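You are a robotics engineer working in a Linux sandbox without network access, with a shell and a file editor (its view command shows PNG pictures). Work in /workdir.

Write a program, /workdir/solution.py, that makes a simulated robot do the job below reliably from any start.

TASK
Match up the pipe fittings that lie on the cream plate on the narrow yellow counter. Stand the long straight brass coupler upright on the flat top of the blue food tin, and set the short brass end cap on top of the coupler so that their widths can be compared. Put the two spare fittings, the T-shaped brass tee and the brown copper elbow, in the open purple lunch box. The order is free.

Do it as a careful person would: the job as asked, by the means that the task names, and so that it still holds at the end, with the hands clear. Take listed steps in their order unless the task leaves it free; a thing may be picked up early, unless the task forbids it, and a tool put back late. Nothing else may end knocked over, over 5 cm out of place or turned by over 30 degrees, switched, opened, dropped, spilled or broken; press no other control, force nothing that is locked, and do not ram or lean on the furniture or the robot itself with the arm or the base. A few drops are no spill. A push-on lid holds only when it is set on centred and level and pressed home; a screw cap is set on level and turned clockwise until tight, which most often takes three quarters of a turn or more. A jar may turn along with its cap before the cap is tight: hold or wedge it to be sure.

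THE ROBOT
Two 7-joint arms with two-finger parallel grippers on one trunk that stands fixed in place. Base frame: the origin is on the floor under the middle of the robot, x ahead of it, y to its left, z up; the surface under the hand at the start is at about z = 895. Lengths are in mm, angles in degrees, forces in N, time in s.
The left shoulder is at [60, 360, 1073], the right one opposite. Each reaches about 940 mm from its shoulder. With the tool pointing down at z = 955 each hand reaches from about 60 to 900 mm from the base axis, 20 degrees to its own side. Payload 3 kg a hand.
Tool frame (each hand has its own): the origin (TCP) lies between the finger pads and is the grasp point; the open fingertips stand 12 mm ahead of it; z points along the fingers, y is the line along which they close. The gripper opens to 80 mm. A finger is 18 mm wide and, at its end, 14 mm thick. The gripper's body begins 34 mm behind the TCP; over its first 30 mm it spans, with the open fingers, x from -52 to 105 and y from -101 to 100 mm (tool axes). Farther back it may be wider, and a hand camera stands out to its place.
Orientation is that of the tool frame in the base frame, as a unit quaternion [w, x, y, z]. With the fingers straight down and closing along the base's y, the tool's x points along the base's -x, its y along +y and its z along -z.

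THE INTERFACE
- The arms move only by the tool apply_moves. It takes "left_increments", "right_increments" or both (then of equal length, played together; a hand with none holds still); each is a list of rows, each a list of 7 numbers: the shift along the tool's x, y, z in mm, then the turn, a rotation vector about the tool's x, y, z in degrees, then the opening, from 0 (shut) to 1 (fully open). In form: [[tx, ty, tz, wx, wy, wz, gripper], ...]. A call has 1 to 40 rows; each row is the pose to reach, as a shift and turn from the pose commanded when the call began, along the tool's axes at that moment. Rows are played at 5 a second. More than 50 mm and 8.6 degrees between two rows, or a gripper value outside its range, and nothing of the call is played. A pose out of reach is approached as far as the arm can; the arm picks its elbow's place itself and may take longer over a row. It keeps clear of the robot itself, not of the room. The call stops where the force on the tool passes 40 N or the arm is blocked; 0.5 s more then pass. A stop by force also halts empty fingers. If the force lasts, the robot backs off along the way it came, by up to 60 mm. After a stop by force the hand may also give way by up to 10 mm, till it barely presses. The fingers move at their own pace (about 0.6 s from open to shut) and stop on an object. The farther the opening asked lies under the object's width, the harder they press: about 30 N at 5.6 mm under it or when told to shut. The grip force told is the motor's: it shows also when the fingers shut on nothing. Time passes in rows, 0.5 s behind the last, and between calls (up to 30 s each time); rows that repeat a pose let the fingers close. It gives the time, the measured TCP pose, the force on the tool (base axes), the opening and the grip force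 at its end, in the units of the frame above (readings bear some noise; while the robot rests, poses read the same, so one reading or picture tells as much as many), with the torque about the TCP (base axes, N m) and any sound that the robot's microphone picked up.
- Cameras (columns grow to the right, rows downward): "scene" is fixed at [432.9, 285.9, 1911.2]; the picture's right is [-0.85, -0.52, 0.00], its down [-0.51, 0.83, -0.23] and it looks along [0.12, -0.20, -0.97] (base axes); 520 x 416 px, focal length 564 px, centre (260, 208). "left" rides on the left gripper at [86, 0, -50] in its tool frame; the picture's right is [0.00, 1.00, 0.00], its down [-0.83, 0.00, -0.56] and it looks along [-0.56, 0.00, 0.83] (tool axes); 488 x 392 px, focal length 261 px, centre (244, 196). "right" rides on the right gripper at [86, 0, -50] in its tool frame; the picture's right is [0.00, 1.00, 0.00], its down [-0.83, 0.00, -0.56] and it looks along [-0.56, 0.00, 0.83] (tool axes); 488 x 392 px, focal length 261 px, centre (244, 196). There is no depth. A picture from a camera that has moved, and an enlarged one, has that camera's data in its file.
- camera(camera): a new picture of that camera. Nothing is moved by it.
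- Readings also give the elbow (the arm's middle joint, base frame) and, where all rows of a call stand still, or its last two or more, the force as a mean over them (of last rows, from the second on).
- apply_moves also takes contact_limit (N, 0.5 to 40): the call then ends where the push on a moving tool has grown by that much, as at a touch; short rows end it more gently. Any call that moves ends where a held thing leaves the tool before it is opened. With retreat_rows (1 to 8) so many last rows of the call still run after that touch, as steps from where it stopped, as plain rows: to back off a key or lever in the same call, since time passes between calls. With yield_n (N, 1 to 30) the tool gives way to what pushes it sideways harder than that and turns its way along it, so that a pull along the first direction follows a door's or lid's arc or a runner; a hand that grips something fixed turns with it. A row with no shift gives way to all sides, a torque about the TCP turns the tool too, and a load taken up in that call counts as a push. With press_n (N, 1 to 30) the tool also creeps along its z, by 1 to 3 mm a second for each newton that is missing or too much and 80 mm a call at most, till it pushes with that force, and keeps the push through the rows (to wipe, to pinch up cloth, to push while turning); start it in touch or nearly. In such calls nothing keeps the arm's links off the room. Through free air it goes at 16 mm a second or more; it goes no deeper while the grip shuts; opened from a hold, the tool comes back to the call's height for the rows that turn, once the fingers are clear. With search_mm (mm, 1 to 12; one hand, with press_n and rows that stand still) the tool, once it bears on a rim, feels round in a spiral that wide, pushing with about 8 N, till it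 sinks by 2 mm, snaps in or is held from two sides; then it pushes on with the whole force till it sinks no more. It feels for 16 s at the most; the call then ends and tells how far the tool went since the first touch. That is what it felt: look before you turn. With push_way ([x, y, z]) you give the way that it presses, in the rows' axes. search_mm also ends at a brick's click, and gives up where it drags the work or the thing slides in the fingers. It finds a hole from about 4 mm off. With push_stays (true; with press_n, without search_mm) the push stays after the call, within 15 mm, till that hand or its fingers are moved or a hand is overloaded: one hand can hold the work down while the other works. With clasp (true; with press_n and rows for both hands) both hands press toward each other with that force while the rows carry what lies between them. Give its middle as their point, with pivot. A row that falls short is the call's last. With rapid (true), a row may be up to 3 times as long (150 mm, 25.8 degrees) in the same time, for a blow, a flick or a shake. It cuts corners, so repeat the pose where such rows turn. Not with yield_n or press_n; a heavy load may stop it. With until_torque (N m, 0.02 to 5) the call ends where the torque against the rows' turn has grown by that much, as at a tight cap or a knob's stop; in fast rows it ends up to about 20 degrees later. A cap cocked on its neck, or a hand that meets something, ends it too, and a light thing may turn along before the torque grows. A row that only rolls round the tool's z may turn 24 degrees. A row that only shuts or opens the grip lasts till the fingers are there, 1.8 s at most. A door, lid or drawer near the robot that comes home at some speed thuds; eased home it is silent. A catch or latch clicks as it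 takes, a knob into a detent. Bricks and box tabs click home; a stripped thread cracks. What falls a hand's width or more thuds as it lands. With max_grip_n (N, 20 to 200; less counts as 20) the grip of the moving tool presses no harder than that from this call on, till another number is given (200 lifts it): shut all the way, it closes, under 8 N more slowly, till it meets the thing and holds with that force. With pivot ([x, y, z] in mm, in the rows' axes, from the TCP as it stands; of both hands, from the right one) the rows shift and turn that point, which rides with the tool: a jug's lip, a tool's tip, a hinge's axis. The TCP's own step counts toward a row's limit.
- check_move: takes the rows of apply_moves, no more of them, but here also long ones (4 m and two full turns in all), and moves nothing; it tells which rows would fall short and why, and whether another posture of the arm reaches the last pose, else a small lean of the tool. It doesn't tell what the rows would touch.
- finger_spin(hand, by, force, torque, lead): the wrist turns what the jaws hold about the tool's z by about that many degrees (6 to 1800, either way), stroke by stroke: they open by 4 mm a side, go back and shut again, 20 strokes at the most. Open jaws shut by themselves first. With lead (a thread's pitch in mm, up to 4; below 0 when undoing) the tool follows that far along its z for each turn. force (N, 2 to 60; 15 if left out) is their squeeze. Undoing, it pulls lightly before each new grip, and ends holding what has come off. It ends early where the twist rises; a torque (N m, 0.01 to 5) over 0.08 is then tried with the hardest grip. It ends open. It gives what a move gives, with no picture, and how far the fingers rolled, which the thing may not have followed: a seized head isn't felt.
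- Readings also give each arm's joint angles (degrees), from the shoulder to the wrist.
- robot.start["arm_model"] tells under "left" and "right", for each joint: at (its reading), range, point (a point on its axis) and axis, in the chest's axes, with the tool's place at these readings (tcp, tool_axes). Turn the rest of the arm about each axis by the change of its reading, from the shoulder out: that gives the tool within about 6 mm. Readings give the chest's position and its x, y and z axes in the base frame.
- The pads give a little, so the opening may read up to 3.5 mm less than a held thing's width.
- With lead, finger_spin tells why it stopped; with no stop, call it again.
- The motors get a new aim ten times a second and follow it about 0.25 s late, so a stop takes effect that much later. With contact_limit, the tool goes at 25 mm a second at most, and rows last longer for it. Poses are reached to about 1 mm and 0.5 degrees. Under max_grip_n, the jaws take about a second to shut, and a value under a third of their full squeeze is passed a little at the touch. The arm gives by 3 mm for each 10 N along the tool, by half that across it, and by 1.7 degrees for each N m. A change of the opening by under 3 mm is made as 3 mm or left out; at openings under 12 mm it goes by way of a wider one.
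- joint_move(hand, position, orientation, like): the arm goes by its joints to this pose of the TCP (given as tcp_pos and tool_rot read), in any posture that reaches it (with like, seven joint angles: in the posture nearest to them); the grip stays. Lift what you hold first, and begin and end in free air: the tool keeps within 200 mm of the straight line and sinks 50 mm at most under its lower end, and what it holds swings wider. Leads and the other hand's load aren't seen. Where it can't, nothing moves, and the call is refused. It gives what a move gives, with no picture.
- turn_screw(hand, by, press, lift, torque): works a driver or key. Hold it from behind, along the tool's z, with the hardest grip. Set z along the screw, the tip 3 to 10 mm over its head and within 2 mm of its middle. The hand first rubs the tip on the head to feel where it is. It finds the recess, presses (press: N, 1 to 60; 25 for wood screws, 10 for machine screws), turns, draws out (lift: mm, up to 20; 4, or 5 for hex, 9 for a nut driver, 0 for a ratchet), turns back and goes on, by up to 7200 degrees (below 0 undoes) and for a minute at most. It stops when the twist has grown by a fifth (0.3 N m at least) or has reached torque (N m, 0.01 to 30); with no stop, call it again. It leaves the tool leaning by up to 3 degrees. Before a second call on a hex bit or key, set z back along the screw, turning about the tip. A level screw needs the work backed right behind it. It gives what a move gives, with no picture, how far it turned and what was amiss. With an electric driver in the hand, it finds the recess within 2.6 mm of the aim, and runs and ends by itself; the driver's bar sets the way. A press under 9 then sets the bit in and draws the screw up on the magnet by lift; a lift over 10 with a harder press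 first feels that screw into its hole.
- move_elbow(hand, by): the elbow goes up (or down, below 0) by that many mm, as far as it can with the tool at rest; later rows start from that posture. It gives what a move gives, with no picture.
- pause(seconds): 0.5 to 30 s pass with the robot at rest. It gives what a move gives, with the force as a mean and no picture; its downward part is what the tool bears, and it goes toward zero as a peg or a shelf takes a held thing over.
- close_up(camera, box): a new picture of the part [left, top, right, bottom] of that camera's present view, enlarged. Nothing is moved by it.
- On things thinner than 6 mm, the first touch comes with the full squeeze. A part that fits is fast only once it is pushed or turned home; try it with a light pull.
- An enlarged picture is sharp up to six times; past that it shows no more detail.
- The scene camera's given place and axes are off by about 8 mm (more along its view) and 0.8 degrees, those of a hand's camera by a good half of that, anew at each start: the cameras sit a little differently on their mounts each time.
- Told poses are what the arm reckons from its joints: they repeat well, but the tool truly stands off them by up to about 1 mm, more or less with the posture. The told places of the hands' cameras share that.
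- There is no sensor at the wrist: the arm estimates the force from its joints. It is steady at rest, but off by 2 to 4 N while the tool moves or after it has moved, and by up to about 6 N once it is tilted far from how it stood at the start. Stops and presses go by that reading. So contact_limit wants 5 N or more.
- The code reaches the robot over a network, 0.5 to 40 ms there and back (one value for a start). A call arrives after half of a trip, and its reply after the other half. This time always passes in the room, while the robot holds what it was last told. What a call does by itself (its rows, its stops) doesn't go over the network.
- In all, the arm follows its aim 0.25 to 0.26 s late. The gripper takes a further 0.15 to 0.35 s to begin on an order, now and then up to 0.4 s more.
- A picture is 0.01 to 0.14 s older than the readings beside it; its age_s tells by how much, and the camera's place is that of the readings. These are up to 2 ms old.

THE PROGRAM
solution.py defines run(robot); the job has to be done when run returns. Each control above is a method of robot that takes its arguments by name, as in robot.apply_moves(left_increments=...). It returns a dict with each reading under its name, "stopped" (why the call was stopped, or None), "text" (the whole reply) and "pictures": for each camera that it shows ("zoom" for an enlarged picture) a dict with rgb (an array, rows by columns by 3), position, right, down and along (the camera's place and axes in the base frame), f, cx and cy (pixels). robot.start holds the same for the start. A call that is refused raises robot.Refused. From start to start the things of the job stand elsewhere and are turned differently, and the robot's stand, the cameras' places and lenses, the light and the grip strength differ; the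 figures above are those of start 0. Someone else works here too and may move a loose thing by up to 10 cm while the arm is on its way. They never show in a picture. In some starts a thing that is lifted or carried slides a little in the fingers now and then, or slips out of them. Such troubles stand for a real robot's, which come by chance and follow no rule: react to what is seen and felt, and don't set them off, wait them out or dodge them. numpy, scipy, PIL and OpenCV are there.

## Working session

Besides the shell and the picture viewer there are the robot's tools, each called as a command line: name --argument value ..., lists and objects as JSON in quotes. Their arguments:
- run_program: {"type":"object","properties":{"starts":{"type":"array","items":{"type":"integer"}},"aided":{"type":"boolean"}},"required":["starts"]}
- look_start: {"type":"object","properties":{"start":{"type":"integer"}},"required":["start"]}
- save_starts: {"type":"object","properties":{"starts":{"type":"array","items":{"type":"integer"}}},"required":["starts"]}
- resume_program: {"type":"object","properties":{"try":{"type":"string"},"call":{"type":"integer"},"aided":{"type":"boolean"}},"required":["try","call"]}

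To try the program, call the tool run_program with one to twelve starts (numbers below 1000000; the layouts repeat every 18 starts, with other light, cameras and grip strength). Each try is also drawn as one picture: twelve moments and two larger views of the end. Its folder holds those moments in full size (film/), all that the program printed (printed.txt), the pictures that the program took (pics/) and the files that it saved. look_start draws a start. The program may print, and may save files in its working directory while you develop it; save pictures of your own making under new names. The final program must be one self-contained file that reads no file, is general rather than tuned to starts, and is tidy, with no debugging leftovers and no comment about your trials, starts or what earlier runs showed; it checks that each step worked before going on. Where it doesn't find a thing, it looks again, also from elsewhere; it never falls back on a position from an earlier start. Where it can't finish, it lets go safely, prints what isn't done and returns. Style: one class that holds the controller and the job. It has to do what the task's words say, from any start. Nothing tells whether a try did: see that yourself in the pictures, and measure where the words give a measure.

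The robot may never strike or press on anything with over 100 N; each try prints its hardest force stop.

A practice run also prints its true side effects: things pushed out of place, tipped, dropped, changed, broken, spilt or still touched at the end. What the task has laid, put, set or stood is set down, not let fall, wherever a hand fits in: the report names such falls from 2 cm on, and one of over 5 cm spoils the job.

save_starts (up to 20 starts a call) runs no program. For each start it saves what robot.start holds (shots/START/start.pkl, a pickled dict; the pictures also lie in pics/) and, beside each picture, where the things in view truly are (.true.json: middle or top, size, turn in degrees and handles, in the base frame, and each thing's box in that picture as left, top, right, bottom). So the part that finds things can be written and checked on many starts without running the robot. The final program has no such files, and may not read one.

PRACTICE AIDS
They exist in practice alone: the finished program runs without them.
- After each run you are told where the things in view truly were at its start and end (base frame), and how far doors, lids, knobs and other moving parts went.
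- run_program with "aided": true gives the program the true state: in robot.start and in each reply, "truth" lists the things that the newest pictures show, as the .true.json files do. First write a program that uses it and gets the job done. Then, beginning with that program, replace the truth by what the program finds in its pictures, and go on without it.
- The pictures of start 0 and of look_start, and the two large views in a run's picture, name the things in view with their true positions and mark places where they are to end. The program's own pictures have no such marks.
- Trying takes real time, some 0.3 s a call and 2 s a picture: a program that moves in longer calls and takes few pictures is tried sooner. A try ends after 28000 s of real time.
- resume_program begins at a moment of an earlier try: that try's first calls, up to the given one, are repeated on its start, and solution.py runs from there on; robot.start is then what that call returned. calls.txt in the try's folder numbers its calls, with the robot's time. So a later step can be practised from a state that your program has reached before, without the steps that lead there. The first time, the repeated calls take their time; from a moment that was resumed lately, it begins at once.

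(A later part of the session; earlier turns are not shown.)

```bash
cd /workdir && sed -n 900,1400p job.py
```

```text
            patch = cv2.resize(bright[corner[1]:corner[1] + 124, corner[0]:corner[0] + 110], None, fx=3, fy=3)
            low, high = np.percentile(patch, [6, 55])
            dark = morph(patch < low + 0.42 * (high - low), cv2.MORPH_CLOSE, 2).astype(np.uint8)
            dark = cv2.morphologyEx(dark, cv2.MORPH_OPEN, disc(10))
            found = blobs(dark, 1000)
            if not found:
                return False
            moments = cv2.moments(found[0])
            pixels.append(corner + (np.array([moments["m10"], moments["m01"]]) / moments["m00"] + 0.5) / 3)
            areas.append(moments["m00"] / 9)
        error = least_squares(lambda e: (project(self.corrected(camera, e), pads) - pixels).ravel(), np.zeros(4)).x
        areas = np.array(areas) * (self.pixel_size(self.corrected(camera, error), pads[0])) ** 2
        if abs(areas / PAD_AREA - 1).max() > 0.17 or abs(error[:3]).max() > 20 or abs(error[3]) > 2:
            return False
        camera.error = error
        return True

    @staticmethod
    def pixel_size(view, point):
        return max((point - view.origin) @ view.axes[:, 2], 10) / view.focal

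    def look(self, hand, points=None, radius=0):
        """A picture from a hand's camera; with points, enlarged to show them and that much round them."""
        camera = self.cameras[hand]
        origin, axes = self.frame(hand)
        if points is None:
            picture = self.robot.camera(camera=hand)["pictures"][hand]
        else:
            true, local = self.corrected(camera, camera.error), (np.array(points) - origin) @ axes
            margins = np.array([[radius / self.pixel_size(true, point)] for point in local])
            low = np.clip((project(true, local) - margins).min(0), 0, camera.size - 60)
            high = np.clip((project(true, local) + margins).max(0), low + 60, camera.size)
            picture = self.robot.close_up(camera=hand, box=np.r_[low, high].astype(int).tolist())["pictures"]["zoom"]
        view = self.corrected(Record(
            origin=np.array(picture["position"]), axes=np.c_[picture["right"], picture["down"], picture["along"]],
            focal=picture["f"], centre=np.array([picture["cx"], picture["cy"]]),
            rgb=cv2.GaussianBlur(picture["rgb"].astype(np.float32), (0, 0), 0.8)), camera.error)
        solids = [origin + part @ axes.T for part in self.fingers(self.reading[hand + "_opening"])]
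        view.fingers = morph(self.silhouette(view, solids + [np.vstack([a[a[:, 2] > a[:, 2].mean()], b])
                                                             for a, b in (solids[:2], solids[2:])]), cv2.MORPH_DILATE, 2)
        return view

    @staticmethod
    def silhouette(view, solids):
        return fill([project(view, points) for points in solids], view.rgb.shape)

    @staticmethod
    def shown(view, points):
        """The share of the points that falls inside the picture."""
        pixels = project(view, points)
        return ((pixels > 0) & (pixels < view.rgb.shape[1::-1])).all(-1).mean()

    def observe(self, hand, points, radius, holders=True):
        """Bring all that this hand sees up to date, the fittings from a close-up of the points; give what was seen."""
        seen = self.find_holders(self.look(hand)) if holders else []
        view = self.look(hand, points, radius)
        self.mark_metal(view)
        if self.load:
            self.find_load(view)
        return seen + self.find_pieces(view)

    def locate(self, thing, hand="right"):
        """Find a thing, and give the hand that sees it."""
        looker = self.search(thing, hand)
        if looker is None:
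            raise RuntimeError(f"the {thing.name} is not to be found")
        return looker

    def search(self, thing, hand):
        """Look for a thing where it was last, then round there, then all along the counter."""
        for point, radius, yaw in self.search_order(thing):
            looker = self.hand_for(point, hand)
            if self.load and looker != self.load.hand:
                continue
            self.use(looker)
            back, up = (25, 80) if radius < 70 else (60, 185)
            pose = np.r_[point + turn(Z, yaw) @ [-back, 0, up], yaw, 12]
            pose[1] = np.clip(pose[1], 110 - self.ends[-1], self.ends[1] - 110)
            pose = self.within_bounds(looker, pose)
            pose[2] = max(pose[2], self.clear_height(looker, [pose], 25)[0])
            self.travel(looker, self.within_bounds(looker, pose), gap=25 if self.load else 20)
            if thing in self.observe(looker, [point] + ([self.load.piece.pos] if self.load else []), radius):
                return looker
        thing.pos = None
        return None

    def search_order(self, thing):
        """Points to look at, how much to take in round them, and the hand's yaw for it."""
        middle = self.back - COUNTER_DEPTH / 2 if np.isfinite(self.back) else 650
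        last = thing.pos
        if last is not None:
            if thing is self.plate or (thing in self.pieces and self.lies_on(thing, self.plate)):
                yield self.plate.pos + 5 * Z, 100, 0
            if thing in self.pieces:
                yield self.resting(thing, last, thing.rot)[0], 45, 0
            elif thing is not self.plate:
                yield last + 15 * Z, 45, 0
            for yaw in (0, 35, -35):
                yield np.array([middle, last[1], COUNTER_TOP + 10]), 110, yaw
        for holder in (self.plate, self.box, self.tin):
            if holder.pos is not None and holder is not thing and thing in self.pieces:
                yield np.append(holder.pos[:2], COUNTER_TOP + 10), 110, 0
        for y in sorted(range(-420, 421, 120), key=lambda y: abs(y - (0 if last is None else last[1]))):
            if -self.ends[-1] < y < self.ends[1]:
                yield np.array([middle, y, COUNTER_TOP + 10]), 120, 0

    # ------------------------------------------------------------------------------------------ the counter and the holders

    @staticmethod
    def counter_grid(view):
        """Points on the counter's level round a camera, and which of them are yellow and how bright."""
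        xs, ys = np.arange(500.0, 900), view.origin[1] + np.arange(-300.0, 300, 2)
        grid = np.stack(np.broadcast_arrays(xs[:, None], ys, COUNTER_TOP), -1)
        red, green, blue = np.moveaxis(sample(view, view.rgb, grid), -1, 0)
        return grid, (green > 0.72 * red) & (green < 1.04 * red) & (blue < 0.8 * green), red

    def find_back(self, view):
        """Find the dark line at the back of the counter, where its long stretches of plain yellow end."""
        grid, yellow, brightness = self.counter_grid(view)
        plain = yellow & (brightness > 0.7 * cv2.morphologyEx(brightness, cv2.MORPH_CLOSE, np.ones((31, 1))))
        stretches = cv2.morphologyEx(plain.astype(np.uint8), cv2.MORPH_OPEN, np.ones((171, 1)), borderValue=0)
        ends = stretches[:-1] > stretches[1:]
        if ends.any(0).sum() > 15:
            self.back = np.median(grid[ends.argmax(0), 0, 0][ends.any(0)])

    def find_end(self, view, side):
        """Find how far the counter is free on this side: up to where things stand that are not the job's."""
        grid, yellow, _ = self.counter_grid(view)
        holders = [holder for holder in self.holders if holder.pos is not None]
        known = view.fingers | morph(self.silhouette(view, [self.bulk(holder) for holder in holders]), cv2.MORPH_DILATE, 8)
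        foreign = ~yellow & (sample(view, known.astype(np.float32), grid) < 0.5)
        inside = abs(grid[:, 0, 0] - (self.back - COUNTER_DEPTH / 2)) < COUNTER_DEPTH / 2 - 20
        if inside.any():
            blocked = morph(foreign[inside].mean(0)[None] > 0.15, cv2.MORPH_OPEN, 3)[0]
            outward = side * grid[0, :, 1]
            outermost = max(side * pos[1] for pos in [view.origin] + [holder.pos for holder in holders])
            self.ends[side] = min(outward[blocked & (outward > outermost)], default=outward.max())

    def bulk(self, holder):
        """Points whose convex hull is a holder's outline."""
        if holder is self.box:
            return np.vstack(self.box_solids(holder.pos, holder.yaw))
        radius, top = (TIN_RADIUS, TIN_TOP) if holder is self.tin else (PLATE_RADIUS, PLATE_RIM)
        return prism(24, radius, COUNTER_TOP, top) + holder.pos * [1, 1, 0]

    def lies_on(self, piece, holder):
        if piece.pos is None or holder.pos is None or (self.load and self.load.piece is piece):
            return False
        return signed_distance([self.bulk(holder)[:, :2]], piece.pos[None, :2])[0] < 0

    def displace(self, holder, shift, without=None):
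        """Shift a holder on the map, and with it the fittings on it."""
        for piece in self.pieces:
            if piece is not without and self.lies_on(piece, holder):
                piece.pos = piece.pos + shift
                if np.linalg.norm(shift) > 8:
                    piece.seen = -1
        holder.pos = holder.pos + shift

    def find_holders(self, view):
        """Update the plate, the tin and the box from a whole picture; give those that it shows."""
        hidden = view.fingers
        if self.load:
            hidden = hidden | self.silhouette(view, self.solids(self.load.piece))
        seen = []
        for holder, finder in zip(self.holders, (self.find_plate, self.find_tin, self.find_box)):
            pos = finder(view, hidden)
            if pos is None or pos[0] > self.back or (holder.pos is not None and np.linalg.norm(pos - holder.pos) > 160):
                continue
            near = np.linalg.norm((pos - view.origin)[:2]) < 200
            if holder.pos is not None and np.linalg.norm(pos - holder.pos) > (8 if near else 16):
                self.displace(holder, pos - holder.pos)
            elif holder.pos is None or (near and (holder is not self.plate or self.shown(view, self.bulk(holder)) > 0.9)):
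                holder.pos = pos
            seen.append(holder)
        return seen

    def find_plate(self, view, hidden):
        """The plate, by the thin dark line on its rim."""
        red = view.rgb[..., 0]
        lines = 1 - red / (cv2.morphologyEx(red, cv2.MORPH_CLOSE, np.ones((9, 9))) + 5)
        lines = cv2.GaussianBlur(np.clip(lines - 0.1, 0, 0.4) / 0.4 * ~hidden, (0, 0), 1)
        grid = np.stack(np.broadcast_arrays(np.arange(440.0, 900, 2)[:, None], np.arange(-450.0, 450, 2), PLATE_RIM), -1)
        size = int(PLATE_RADIUS / 2) + 3
        template = cv2.circle(np.zeros((2 * size + 1,) * 2, np.float32), (size, size), round(PLATE_RADIUS / 2), 1, 2)
        votes = cv2.filter2D(sample(view, lines, grid), -1, template, borderType=cv2.BORDER_CONSTANT)
        centre = grid[np.unravel_index(votes.argmax(), votes.shape)]
        ways, offsets = prism(120, 1, 0, 0)[:120], np.arange(-8, 8.1, 0.5)
        strength = sample(view, lines, centre + (PLATE_RADIUS + offsets[:, None, None]) * ways)
        found = strength.max(0) > 0.25
        if found.mean() < 0.5:
            return None
        peaks = offsets[strength.argmax(0)][found]

        def errors(change):
            return peaks - ways[found, :2] @ change[:2] - change[2]

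        change = least_squares(lambda change: np.r_[soften(errors(change)), change[2]], np.zeros(3)).x
        if (abs(errors(change)) < 2).sum() < 0.45 * len(ways):
            return None
        return np.append(centre[:2] + change[:2], PLATE_PROFILE[1][0])

    def find_tin(self, view, hidden):
        """The tin, by the two blue bands of its label."""
        red, green, blue = np.moveaxis(view.rgb, -1, 0)
        mask = morph((blue > 1.15 * green) & (blue > 1.4 * red) & (green > red) & (blue > 25), cv2.MORPH_OPEN, 1)
        sections = [(prism(24, TIN_RADIUS, low, high), is_blue) for low, high, is_blue in TIN_BANDS]

        def bands(xy):
            drawn = np.zeros_like(mask)
            for points, is_blue in sections:
                drawn[self.silhouette(view, [points + [*xy, 0]])] = is_blue
            return drawn & ~hidden

        def misfit(xy):
            drawn = bands(xy)
            return 0.5 * (drawn & ~mask).sum() + (mask & ~drawn).sum()

        fronts = [cast(view, blob.mean(0), z)[:2] - view.origin[:2] for blob in blobs(mask, 60)[:3] for z in (920, 980)]
        starts = [view.origin[:2] + front * (1 + 0.75 * TIN_RADIUS / np.linalg.norm(front)) for front in fronts]
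        if not starts:
            return None
        starts += [] if self.tin.pos is None else [self.tin.pos[:2]]
        best = min((descend(misfit, start, 8) for start in sorted(starts, key=misfit)[:3]), key=lambda fit: fit.fun).x
        drawn, whole = bands(best), prism(24, TIN_RADIUS, COUNTER_TOP, TIN_TOP) + [*best, 0]
        stray = mask & ~drawn & morph(self.silhouette(view, [whole]), cv2.MORPH_DILATE, 10)
        if (drawn & mask).sum() < max(200, 0.35 * drawn.sum(), 2.5 * stray.sum()) or self.shown(view, whole) < 0.8:
            return None
        return np.append(best, TIN_TOP)

    @staticmethod
    def box_solids(pos, yaw):
        """The outlines of the box's rim and foot."""
        return [ring @ turn(Z, yaw).T + [pos[0], pos[1], 0] for ring in
                (rounded_rectangle(BOX_HALF, 20, BOX_RIM), rounded_rectangle(BOX_FLOOR_HALF + 3, 15, COUNTER_TOP))]

    def find_box(self, view, hidden):
        """The box, by its purple opening; its outer wall mirrors the counter and may show in any colour."""
        red, green, blue = np.moveaxis(view.rgb, -1, 0)
        purple = (blue > 1.6 * green) & (red > 1.25 * green) & (blue > 0.9 * red) & (blue > 12)
        patches = blobs(morph(purple, cv2.MORPH_OPEN, 2), 400)
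        if not patches:
            return None
        mask = fill([np.vstack([p for p in patches if cv2.contourArea(p) > 0.05 * cv2.contourArea(patches[0])]) + 0.5],
                    purple.shape)

        def misfit(pose):
            rim, foot = self.box_solids(pose, pose[2])
            opening, whole = self.silhouette(view, [rim]), self.silhouette(view, [np.vstack([rim, foot])])
            return (opening & ~mask & ~hidden).sum() + (mask & ~whole).sum()

        starts = [np.append(cast(view, centroid(mask), BOX_RIM - 8)[:2], yaw) for yaw in range(-90, 90, 20)]
        starts += [] if self.box.pos is None else [np.append(self.box.pos[:2], self.box.yaw)]
        best = min((descend(misfit, start, 8) for start in sorted(starts, key=misfit)[:3]), key=lambda fit: fit.fun)
        if best.fun > 0.1 * mask.sum() or self.shown(view, self.box_solids(best.x, best.x[2])[0]) < 0.45:
            return None
        self.box.yaw = best.x[2]
        return np.append(best.x[:2], BOX_FLOOR)

    # ------------------------------------------------------------------------------------------ the fittings

    @staticmethod
    def mark_metal(view):
        """Add to a view how warm each pixel's colour is, and which pixels are surely or maybe brass or copper."""
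        red, green, blue = np.moveaxis(view.rgb, -1, 0)
        view.warmth = (red - blue) / (red + blue + 50)
        sure = (blue < 0.24 * red) & (green < 0.83 * red) & (view.warmth > 0.35)
        view.metal = filled(blobs(morph(morph(sure, cv2.MORPH_OPEN, 2), cv2.MORPH_CLOSE, 2), 120), sure.shape)
        copper = morph(morph(view.metal & (green < 0.57 * red), cv2.MORPH_OPEN, 2), cv2.MORPH_CLOSE, 4)
        view.copper = filled(blobs(copper, 300), sure.shape)
        view.metallic = view.metal | ((blue < 0.45 * red) & (green < 0.8 * red)) | ((blue < 0.8 * red) & (green < 0.5 * red))

    def hidden_parts(self, view, guess, others):
        """The pixels at which a fitting's edge need not show."""
        hidden = others | (view.fingers & ~morph(view.metal, cv2.MORPH_DILATE, 4))
        if guess.piece.mark is not None:
            discs = self.silhouette(view, [guess.pos + sign * guess.piece.mark @ guess.rot.T for sign in (1, -1)])
            hidden |= morph(discs, cv2.MORPH_DILATE, 2) & ~morph(view.metal, cv2.MORPH_DILATE, 1)
        if self.box.pos is not None and self.box_margin(*guess.pos[:2]) > 0 and guess.pos[2] < BOX_RIM:
            hidden |= ~self.silhouette(view, self.box_solids(self.box.pos, self.box.yaw)[:1])
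        for holder in self.holders:
            if holder.pos is not None and not self.lies_on(guess, holder):
                behind = (guess.pos - holder.pos)[:2] @ (view.origin - guess.pos)[:2] < 0
                if behind and guess.pos[2] < self.bulk(holder)[:, 2].max():
                    hidden |= morph(self.silhouette(view, [self.bulk(holder)]), cv2.MORPH_DILATE, 5)
        hidden[:5] = hidden[-5:] = hidden[:, :5] = hidden[:, -5:] = True
        return hidden

    def trace(self, view, guess, others, reach):
        """Search that far across a guess's silhouette for steps from metal to background.

        Gives the steps' pixels and the number of places searched, and notes in the guess what share of its edge shows.
        """
        guess.drawn = self.silhouette(view, self.solids(guess))
        guess.hidden = self.hidden_parts(view, guess, others)
        rim = np.vstack([np.zeros((0, 2), int), *blobs(guess.drawn, 50)])[::3]
        plain = rim[~guess.hidden[rim[:, 1], rim[:, 0]]]
        guess.plain = len(plain) / max(len(rim), 1)
        if len(plain) == 0:
            return plain, 0
        soft = cv2.GaussianBlur(guess.drawn.astype(np.float32), (0, 0), 2)
        inward = np.dstack([cv2.Sobel(soft, -1, 1, 0), cv2.Sobel(soft, -1, 0, 1)])[plain[:, 1], plain[:, 0]]
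        inward /= np.linalg.norm(inward, axis=1, keepdims=True) + 1e-9
        span = max(3, reach / self.pixel_size(view, guess.pos))
        offsets = np.arange(-span - 2, span + 2, 0.5)
        probes = (plain[:, None] - offsets[:, None] * inward[:, None]).astype(np.float32)
        warmth = cv2.remap(view.warmth, probes[..., 0], probes[..., 1], cv2.INTER_LINEAR, borderMode=cv2.BORDER_REPLICATE)
        steps = warmth[:, :-6] - warmth[:, 6:]
        peaks = (steps[:, 1:-1] >= np.maximum(steps[:, :-2], steps[:, 2:])) & (steps[:, 1:-1] > 0.08)
        merit = peaks * np.sqrt(abs(steps[:, 1:-1])) * np.exp(-(offsets[4:-4] / span) ** 2)
        edges = probes[np.arange(len(plain)), merit.argmax(1) + 4] - EDGE_BLUR * inward + 0.5
        return edges[peaks.any(1)], len(plain)

    def fit(self, view, piece, pos, rot, others, axes, spread, floor=-np.inf):
        """The pose near this one that best suits the picture; `spread` tells how far it is likely to shift and turn."""
        size = self.pixel_size(view, pos)

        def posed(change):
            return Record(piece=piece, parts=piece.parts, pos=pos + axes @ change[:3], rot=turn(axes @ change[3:], 1) @ rot)

        def gaps(change, points):
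            return size * signed_distance([project(view, part) for part in self.solids(posed(change))], points)

        def residuals(change, points, tolerance):
            sunk = max(0, floor - (pos + axes @ change[:3])[2])
            return np.r_[np.sqrt(30 / len(points)) * soften(gaps(change, points) / tolerance),
                         1.5 * soften(change / spread), 2 * sunk]

        change = np.zeros(6)
        for reach in (6, 4, 2):
            points, _ = self.trace(view, posed(change), others, reach)
            if len(points) >= 12:
                change = least_squares(residuals, change, args=(points, reach / 4), x_scale=[1, 1, 1, 4, 4, 4],
                                       ftol=1e-3, max_nfev=20).x
        guess = posed(change)
        points, searched = self.trace(view, guess, others, 1.5)
        guess.misfit = np.inf
        if guess.plain > 0.3 and self.has_colour(view, guess, others):
            suited = np.clip(1.1 + size - abs(gaps(change, points)), 0, 1).sum() / searched
            guess.misfit = 1 - suited + (guess.drawn & ~guess.hidden & ~view.metallic).sum() / guess.drawn.sum()
        return guess

    def has_colour(self, view, guess, others):
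        """Whether a guess lies in the picture and on enough metal of its fitting's kind."""
        own = guess.drawn & view.metal & ~others
        if self.shown(view, np.vstack(self.solids(guess))) < 0.7 or own.sum() < max(100, 0.2 * guess.drawn.sum()):
            return False
        red, green = view.rgb[own][:, :2].T
        lit = red >= np.median(red)
        return (np.median(green[lit] / red[lit]) < 0.6) == guess.piece.copper

    def covered(self, view, pieces):
        """The pixels that these fittings take up, with a small margin."""
        mask = np.zeros(view.metal.shape, bool)
        for piece in pieces:
            if self.shown(view, np.vstack(self.solids(piece))) > 0:
                drawn = self.silhouette(view, self.solids(piece))
                mask |= morph(drawn, cv2.MORPH_DILATE, 1.5 / self.pixel_size(view, piece.pos))
        return mask

    def find_pieces(self, view):
        """Update the fittings that rest in this view, first where they were and then anywhere; give those seen."""
        held = [self.load.piece] if self.load else []
        resting = [piece for piece in self.pieces if piece not in held]
        guesses = []
        for piece in resting:
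            if piece.pos is not None and self.shown(view, np.vstack(self.solids(piece))) > 0.6:
                others = self.covered(view, [other for other in self.pieces if other is not piece and other.pos is not None])
                guess = self.fit_resting(view, piece, piece.pos, piece.rot, others)
                if guess.plain < 0.7 and np.linalg.norm(guess.pos - piece.pos) < 6:
                    guess.pos, guess.rot = piece.pos, piece.rot
                guesses.append(guess)
        seen, taken = [], np.zeros_like(view.metal)
        for rounds, limit in enumerate((0.22, 0.5, 0.5)):
            others, count = self.covered(view, seen + held), len(seen)
            for piece in resting if rounds else []:
                if piece not in seen:
                    for patch in self.patches(view, piece, others):
                        guesses += self.recognise(view, piece, patch, others)
            for guess in sorted(guesses, key=lambda guess: guess.misfit):
                if guess.misfit < limit and guess.piece not in seen and taken[guess.drawn].mean() < 0.7:
                    self.accept(view, guess)
                    seen.append(guess.piece)
                    taken |= guess.drawn
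            if rounds and len(seen) == count:
                break
        for piece in resting:
            if piece not in seen:
                self.note_glimpse(view, piece)
        return seen

    @staticmethod
    def patches(view, piece, others):
        """Patches of metal wholly in the picture that may be this fitting: of its colour, or else partly of it."""
        coloured = view.metal & (view.copper == piece.copper)
        found = []
        for mask in (coloured, view.metal):
            for outline in blobs(morph(mask & ~others, cv2.MORPH_OPEN, 3), 300)[:4]:
                patch = filled([outline], mask.shape)
                inside = outline.min() > 1 and (outline.max(0) < np.array(mask.shape[::-1]) - 2).all()
                if inside and coloured[patch].mean() > 0.4 and not any(old[patch].mean() > 0.85 for old in found):
                    found.append(patch)
        return found

    def note_glimpse(self, view, piece):
        """Note where metal that could be this fitting lies low on the counter, though its shape is not made out."""
        known = [other for other in self.pieces if other is not piece and other.pos is not None]
        for patch in self.patches(view, piece, self.covered(view, known))[:1]:
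            point = cast(view, centroid(patch), COUNTER_TOP + 18)
            if 350 < patch.sum() * self.pixel_size(view, point) ** 2 < 2500 and 0 < self.back - point[0] < COUNTER_DEPTH:
                piece.glimpse = point if piece.glimpse is None else piece.glimpse

    def fit_resting(self, view, piece, pos, rot, others):
        """Fit a fitting as resting level, and where the ground is uneven also as leaning."""
        pos, rot = self.resting(piece, pos, rot)
        guess = self.fit(view, piece, pos, rot, others, np.eye(3), np.array([20, 20, 1, 2, 2, 60]), floor=pos[2] - 1)
        centre = float(self.ground(*pos[:2]))
        heights = self.ground(pos[0] + np.array([16, 0, -16, 0]), pos[1] + np.array([0, 16, 0, -16]))
        heights[abs(heights - centre) > 15] = centre
        if guess.misfit < 0.15 or np.ptp(heights) < 2 or pos[2] > centre + 30:
            return guess
        slope = align(Z, np.append(heights[2:] - heights[:2], 32))
        leaning = self.fit(view, piece, pos + max(0, heights.mean() - centre + 1) * Z, slope @ rot, others, np.eye(3),
                           np.array([20, 20, 4, 12, 12, 60]), floor=pos[2] - 2)
        leaning.misfit += 0.05
        return min(guess, leaning, key=lambda fit: fit.misfit)

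    def recognise(self, view, piece, blob, others):
        """Fits of a fitting to a patch of metal, one for each way and height in which it could rest there."""
        pixel = centroid(blob)
        coupler = self.things["coupler"]
        levels = [COUNTER_TOP + 3, PLATE_RIM - 3, TIN_TOP] + ([self.extent(coupler)[1]] if self.is_done(coupler) else [])
        for up, level in itertools.product(piece.rests, levels):
            upright = align(up, Z)
            centre = cast(view, pixel, level + self.rest_height(piece, upright))
            height = self.resting(piece, centre, upright)[0][2]
            if abs(height - centre[2]) > 11 or centre[0] > self.back + DOOR_GAP:
                continue
            starts = []
            for yaw in range(0, 360, 20):
                pose = Record(parts=piece.parts, pos=cast(view, pixel, height), rot=turn(Z, yaw) @ upright)
                drawn = self.silhouette(view, self.solids(pose))
                if drawn.any():
                    pose.pos = cast(view, 2 * pixel - centroid(drawn), height)
                    drawn = self.silhouette(view, self.solids(pose))
                    starts.append(((drawn & blob).sum() / (drawn | blob).sum(), pose))
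            overlap, pose = max(starts, key=lambda start: start[0], default=(0, None))
            if overlap > 0.5:
                guess = self.fit_resting(view, piece, pose.pos, pose.rot, others)
                guess.misfit += 0.15 if piece.pos is None else 0.2
                if guess.plain > 0.5:
                    yield guess

    def accept(self, view, guess):
        """Take over a fitted pose, turned end for end if the dark disc tells so."""
        piece = guess.piece
        piece.pos, piece.rot, piece.seen = guess.pos, guess.rot, self.handlings
        if piece.mark is not None:
            toward = view.origin - piece.pos
            facing = piece.rot[:, 2] @ toward / np.linalg.norm(toward)
            rings = piece.mark * np.array([[[0.6, 0.6, 1]], [[1.2, 1.2, 0.9]]])
            inner, outer = np.median(sample(view, view.rgb[..., 0] - view.rgb[..., 2],
                                            piece.pos + np.sign(facing) * rings @ piece.rot.T), axis=1)
            if abs(facing) > 0.35 and (inner < 0.6 * outer) != (facing > 0):
                piece.rot = piece.rot @ turn(X, 180)

    def possible_holds(self):
        """The load's poses in the tool frame at which the pads lie flat on a grip that suits the opening."""
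        opening = self.reading[self.load.hand + "_opening"]
        holds = []
        for way in self.load.piece.grips:
            axis = self.load.rot @ way.axis
            if abs(axis[1]) > 0.8 and -2 < way.width - opening < 4:
                rot = align(axis, np.sign(axis[1]) * Y) @ self.load.rot
                if not any(np.allclose(rot, other, atol=0.02) for _, _, other in holds):
                    pos = self.load.pos * [1, 0, 1] - (rot @ way.point)[1] * Y
                    holds.append((abs(way.width - 0.5 - opening), pos, rot))
        return [(pos, rot) for _, pos, rot in sorted(holds, key=lambda hold: hold[0])]

    def find_load(self, view):
        """Update how the load sits in the fingers, where it may have slid or turned."""
        piece = self.load.piece
        origin, axes = self.frame(self.load.hand)
        others = self.covered(view, [other for other in self.pieces if other is not piece and other.pos is not None])
        others &= ~morph(self.silhouette(view, self.solids(piece)), cv2.MORPH_ERODE, 8)
        fits = [self.fit(view, piece, origin + axes @ pos - slide * Z, axes @ rot, others, axes,
                         np.array([2, 0.7, 5, 2, 6, 2]))
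                for pos, rot in self.possible_holds() or [(self.load.pos, self.load.rot)] for slide in (0, 7)]
        best = min(fits, key=lambda guess: guess.misfit)
        if best.misfit < 0.45:
            self.load.pos, self.load.rot = (best.pos - origin) @ axes, axes.T @ best.rot
            self.follow_load()

    def bite(self):
        """How far the fingertips reach down past the load's top."""
        origin, axes = self.frame(self.load.hand)
        return self.extent(self.load.piece)[1] - (origin + PAD @ axes.T)[:, 2].min()


def run(robot):
    FittingsJob(robot).run()
```

```bash
cd /workdir && cat dev.py pt.py ev.py replay.py show.py; cat test_drop.py test_tight.py; ls; ls runs | tail -30
```

```text
# ---- development logging
import time as _time, traceback as _tb
_N={'coupler':'pipe coupler','cap':'pipe cap','tee':'pipe tee','elbow':'pipe elbow','tin':'food tin','box':'lunch box','plate':'enamel plate'}
def _say(*a):
    with np.printoptions(suppress=True,precision=1,linewidth=250), open('log.txt','a') as f: print(*a,file=f)
class _Spy:
    def __init__(s,r): s.r=r; s.start=r.start; s.Refused=r.Refused; s.n=0; s.pics=0; s.truth={}; s.t=0
    def __getattr__(s,name):
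        def call(**k):
            s.n+=1; rep=getattr(s.r,name)(**k)
            if name in ('camera','close_up'): s.pics+=1
            for t in rep.get('truth') or []: s.truth[t['name']]=t
            if name=='apply_moves':
                h=[x for x in k if x.endswith('_increments')][0][:-11]; s.t=rep['time']
                _say(s.n,f"{rep['time']:.1f}",h[0],len(k[h+'_increments']),s.job.__class__.pose(Record(frame=lambda hh:(np.array(rep[h+'_tcp_pos']),Rotation.from_quat(np.roll(rep[h+'_tool_rot'],-1)).as_matrix())),h),'op',rep[h+'_opening'],rep[h+'_grasp_force'],'F',rep[h+'_force'],k.get('contact_limit',''),(rep['stopped'] or '')[:110],[l for l in rep['text'].split('\n') if 'sound' in l or 'short' in l] or '')
            elif name=='check_move' and 'short' in rep['text']: _say(s.n,'check',rep['text'][:200].replace('\n',' '))
            return rep
        return call
class Dev(FittingsJob):
    def tell(s,t):
        T=s.robot.truth.get(_N[t.name]); o=f"{t.name}"
        if t.pos is None: return o+':None'
        with np.printoptions(suppress=True,precision=1):
            o+=f"{t.pos}"
            if t in s.pieces: o+=f"t{np.degrees(np.arccos(np.clip(t.rot[2,2],-1,1))):.0f}"
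            if T: o+=f"e{(t.pos-T['centre'])[:3 if t in s.pieces else 2]}"+(f"T{T['tilt']}" if T['tilt'] else '')
        return o
    def fit(s,*a,**k):
        g=super().fit(*a,**k); s.mis.append(f"{g.piece.name[:3]}{g.misfit:.2f}"); return g
    def observe(s,hand,*a,**k):
        import pickle
        st=pickle.dumps({x:v for x,v in vars(s).items() if x in('reading','load','handlings','back','ends','opening','cameras','pieces','holders','plate','tin','box','things')}|{'reading':{x:v for x,v in s.reading.items() if x not in('pictures','truth')}}); n0=s.robot.pics
        s.mis=[]; seen=super().observe(hand,*a,**k)
        with open('states.pkl','ab') as f: pickle.dump(dict(state=st,hand=hand,a=a,k=k,pic=n0,call=s.robot.n,truth=dict(s.robot.truth),seen=[t.name for t in seen]),f)
        _say(s.robot.n,'  SEE',*[s.tell(t) for t in seen],*(['LOAD',s.tell(s.load.piece),s.load.pos] if s.load else []),'|',*s.mis[:10]); return seen
    def calibrate(s,hand,p):
        r=super().calibrate(hand,p); _say('cal',hand,r,s.cameras[hand].error); return r
    def find_back(s,*a):
        super().find_back(*a); _say('counter',s.back,s.ends,*[s.tell(t) for t in (s.plate,s.tin,s.box)])
    def choose_way(s,hand,piece):
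        t=_time.process_time(); r=super().choose_way(hand,piece); _say('WAY',piece.name,r[0] if r else 'X',r and r[1] and r[1].places[0],f'{_time.process_time()-t:.1f}s'); return r
    def plan_nudge(s,hand,piece):
        r=super().plan_nudge(hand,piece); _say('FAIL-NUDGE',s.tell(piece),r); return r
    def attempt(s,what,step,*a):
        def logged(*a):
            try: step(*a)
            except (RuntimeError,s.robot.Refused) as e: _say('FAIL',what,e); raise
        _say('STEP',what); super().attempt(what,logged,*a)
def run(robot):
    spy=_Spy(robot); job=spy.job=globals().get('Test',Dev)(spy)
    try: job.run()
    except Exception: print(_tb.format_exc()[-900:])
    print('calls',spy.n,'time',spy.t)
s=open('/workdir/job.py').read()
def rep(a,b,n=1):
    global s
    assert s.count(a)==n,(s.count(a),a)
    s=s.replace(a,b)
def between(a,b,new):
    global s
    i=s.index(a); k=s.index(b,i); s=s[:i]+new+s[k:]
def save(): open('/workdir/job.py','w').write(s)
import sys,glob,re
import numpy as np
for d in sorted(glob.glob(f'/workdir/runs/{sys.argv[1]}_start*'),key=lambda s:int(s.split('start')[-1])):
    L=open(d+'/log.txt').read().split('\n'); out=[]; last=None
    for l in L:
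        if l.startswith('FAIL') or 'passed its' in l or ("['" in l) or 'False' in l[:16] or (' stopped' in l and 'as was asked' not in l): out.append(l[:200])
        m=re.search(r'LOAD (\w+).*\[ *(\S+) +(\S+) +(\S+) *\] \|',l)
        if m:
            p=np.array([float(m.group(k)) for k in (2,3,4)])
            if last and last[0]==m.group(1) and np.linalg.norm(p-last[1])>2.5: out.append(f'slide {m.group(1)} {(p-last[1]).round(1)} @{l.split()[0]}')
            last=(m.group(1),p)
        if l.startswith('STEP'): last=None
        for m in re.finditer(r'(\w+)\[[^\]]*\](?:t\d+)?e\[([^\]]*)\]',l):
            e=np.array([float(x) for x in m.group(2).split()])
            if abs(e).max()>5.5 and 'SEE' in l: out.append(f'err {m.group(1)} {e} @{l.split()[0]}')
    print(d.split('/')[-1],' '.join(l.split()[1][:3]+l.split()[2][0]+('' if 'None' in l else '>') for l in L if l.startswith('WAY')))
    for o in out[:int(sys.argv[2]) if len(sys.argv)>2 else 10]: print('    ',o)
import sys,pickle,glob,os,time,json
import numpy as np,cv2
sys.path.insert(0,'/workdir')
import job as J, callpic
from PIL import Image
np.set_printoptions(suppress=True,precision=1,linewidth=200)
N={'coupler':'pipe coupler','cap':'pipe cap','tee':'pipe tee','elbow':'pipe elbow','tin':'food tin','box':'lunch box','plate':'enamel plate'}
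def pic(path):
    d=json.load(open(path[:-4]+'.json')); d['rgb']=np.array(Image.open(path).convert('RGB')); return d
def records(d):
    R=[]
    with open(d+'/states.pkl','rb') as f:
        while True:
            try: R.append(pickle.load(f))
            except EOFError: break
    fs=callpic.pics(d)[1]
    for r in R: r['files']=fs[r['pic']:r['pic']+2]; r['run']=os.path.basename(d)
    return R
class Fake:
    def __init__(s,files): s.files=list(files)
    def camera(s,camera): return {'pictures':{camera:pic(s.files.pop(0))}}
    def close_up(s,camera,box): return {'pictures':{'zoom':pic(s.files.pop(0))}}
class Rep(J.FittingsJob):
    def fit(s,*a,**k):
        g=super().fit(*a,**k); s.mis.append(f"{g.piece.name[:3]}{g.misfit:.2f}"); s.guesses.append(g); return g
    def find_pieces(s,view):
        s.view=view; return super().find_pieces(view)
def replay(r):
    j=Rep.__new__(Rep); j.__dict__.update(pickle.loads(r['state'])); j.robot=Fake(r['files']); j.mis=[]; j.guesses=[]
    for p in j.pieces:
        for k,v in J.FITTINGS[p.name].items(): setattr(p,k,v)
        p.__dict__.setdefault('balked',[]); p.glimpse=None
    for k,v in getattr(J,'_DEFAULTS',{}).items(): j.__dict__.setdefault(k,v)
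    j.seen=j.observe(r['hand'],*r['a'],**r['k']); return j
def judge(r):
    t0=time.time(); j=replay(r); out=[]; n=0
    for p in j.pieces:
        T=r['truth'].get(N[p.name])
        if T is None or (j.load and j.load.piece is p): continue
        c=np.array(T['centre'],float); px=J.project(j.view,c); m=16/j.pixel_size(j.view,c); H,W=j.view.metal.shape
        vis=m<px[0]<W-m and m<px[1]<H-m and j.view.metallic[int(px[1])-6:int(px[1])+7,int(px[0])-6:int(px[0])+7].any()
        n+=vis
        if p in j.seen:
            if np.abs(p.pos-c).max()>6: out.append(('WRONG',r['run'],r['call'],p.name,(p.pos-c).round(),T['tilt']))
        elif vis: out.append(('MISS',r['run'],r['call'],p.name,c,T['tilt'],[x for x in j.mis if x.startswith(p.name[:3])][:5]))
    return out,n,time.time()-t0
if __name__=='__main__':
    import multiprocessing as mp
    cv2.setNumThreads(1)
    R=[r for a in sys.argv[1:] for d in sorted(glob.glob(f'/workdir/runs/{a}')) for r in records(d)]
    with mp.Pool(2) as P: O=P.map(judge,R,4)
    bad=[o for x in O for o in x[0]]; print(len(R),'views',sum(x[1] for x in O),'visible',sum(b[0]=='MISS' for b in bad),'missed',sum(b[0]=='WRONG' for b in bad),'wrong; time',round(np.mean([x[2] for x in O]),2),round(max(x[2] for x in O),1))
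    G={}
    for b in bad: G.setdefault((b[0],b[1],b[3],tuple((b[4]/15).round())),[]).append(b)
    for k,v in G.items(): print(len(v),'x',*v[0],'@',*[b[2] for b in v[1:6]])
from replay import *
ims=[]
for a in sys.argv[1:]:
    d,c=a.split(':'); full=c.endswith('f'); c=int(c.rstrip('f'))
    r=[r for r in records('/workdir/runs/'+d) if r['call']==c][0]; j=replay(r); v=j.view
    print(a,[t.name for t in j.seen],*j.mis)
    if full: ims.append(cv2.imread(r['files'][0])); continue
    im=np.ascontiguousarray(v.rgb[...,::-1].clip(0,255).astype(np.uint8))
    def ol(m,col): cv2.drawContours(im,cv2.findContours(m.astype(np.uint8),cv2.RETR_LIST,cv2.CHAIN_APPROX_NONE)[0],-1,col,1)
    ol(v.metal,(255,255,0)); ol(v.copper,(255,0,255))
    for p in j.pieces:
        g=[g for g in j.guesses if g.piece is p and np.isfinite(g.misfit)]
        if g: g=min(g,key=lambda g:g.misfit); ol(g.drawn,(0,255,0) if p in j.seen else (0,0,255)); print('   ',p.name,g.pos,round(g.misfit,2),round(g.plain,2))
    s=min(488/im.shape[1],392/im.shape[0]); im=cv2.resize(im,None,fx=s,fy=s); o=np.zeros((392,488,3),np.uint8); o[:im.shape[0],:im.shape[1]]=im[:392,:488]; ims.append(o)
while len(ims)%3 and len(ims)>3: ims.append(ims[0]*0)
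cv2.imwrite('/workdir/pics/z.png',np.vstack([np.hstack(ims[k:k+3]) for k in range(0,len(ims),3)]))


class Test(Dev):
    """Drops the load once per listed piece part of the way to its goal."""
    def __init__(s, robot):
        super().__init__(robot)
        key = int(robot.start['right_tcp_pos'][0]*10+robot.start['left_tcp_pos'][1]*10)+SEED
        s.rng = np.random.default_rng(key)
        s.drops = set(DROPS)
    def put(s, stopover=None):
        name = s.load.piece.name
        if stopover is None and name in s.drops:
            s.drops.remove(name)
            h = s.load.hand; a = s.pose(h); base = s.things[s.load.piece.base].pos
            f = max(0, s.rng.uniform(-0.3, 0.9))
            p = a + np.r_[f * (base - a[:3])[:2], 0, 0, 0]; p[4] = 12
            p[2] = max(s.clear_height(h, [p], 20)[0], s.rng.uniform(950, 1030), 0 if f < 0.5 else (1040 if name in ("coupler", "cap") else 990))
            s.travel(h, s.within_bounds(h, p))
            _say('FAIL-TEST drop', name, s.pose(h))
            o = (s.reading[h + '_opening'] + 12) / 80
            s.robot.apply_moves(**{h + '_increments': [[0, 0, 0, 0, 0, 0, o]] * 3})
            s.play(h, [[0, 0, 0, 0, 0, 0, 0]] * 5)
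        super().put(stopover)
DROPS = ['coupler', 'cap', 'tee', 'elbow']; SEED = 0


class Test(Dev):
    """Drops the load once per listed piece hard by the plate's rim."""
    def __init__(s, robot):
        super().__init__(robot)
        key = int(robot.start['right_tcp_pos'][0]*10+robot.start['left_tcp_pos'][1]*10)+SEED
        s.rng = np.random.default_rng(key)
        s.drops = set(DROPS)
    def put(s, stopover=None):
        name = s.load.piece.name
        if stopover is None and name in s.drops:
            s.drops.remove(name)
            h = s.load.hand; a = s.pose(h); ang = np.radians(s.rng.uniform(55, 100)) * SIDES[h]
            r = s.rng.uniform(122, 140)
            p = np.r_[s.plate.pos[:2] + r * np.array([np.cos(ang), np.sin(ang)]), 900, s.rng.uniform(-35, 35), 12]
            p[2] = max(s.clear_height(h, [p], 20)[0], s.rng.uniform(950, 990))
            s.travel(h, s.within_bounds(h, p))
            _say('FAIL-TEST drop', name, s.pose(h))
            o = (s.reading[h + '_opening'] + 12) / 80
            s.robot.apply_moves(**{h + '_increments': [[0, 0, 0, 0, 0, 0, o]] * 3})
            s.play(h, [[0, 0, 0, 0, 0, 0, 0]] * 5)
        super().put(stopover)
DROPS = ['coupler', 'cap', 'tee', 'elbow']; SEED = 0
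callpic.py
dev.py
ev.py
exp
job.py
job_v1.py
mont.py
mz.py
p.py
p1.py
patch1.py
pics
pt.py
replay.py
runs
shots
show.py
solution.py
start0
summ.py
test_drop.py
test_tight.py
010_start6
010_start8
011_start13
011_start15
011_start2
011_start6
011_start8
012_start30
012_start31
012_start32
012_start33
012_start34
012_start35
012_start36
012_start37
012_start38
012_start39
012_start40
012_start41
013_start11
013_start15
013_start2
013_start3
013_start6
013_start8
014_start11
014_start12
014_start17
014_start3
014_start8
```

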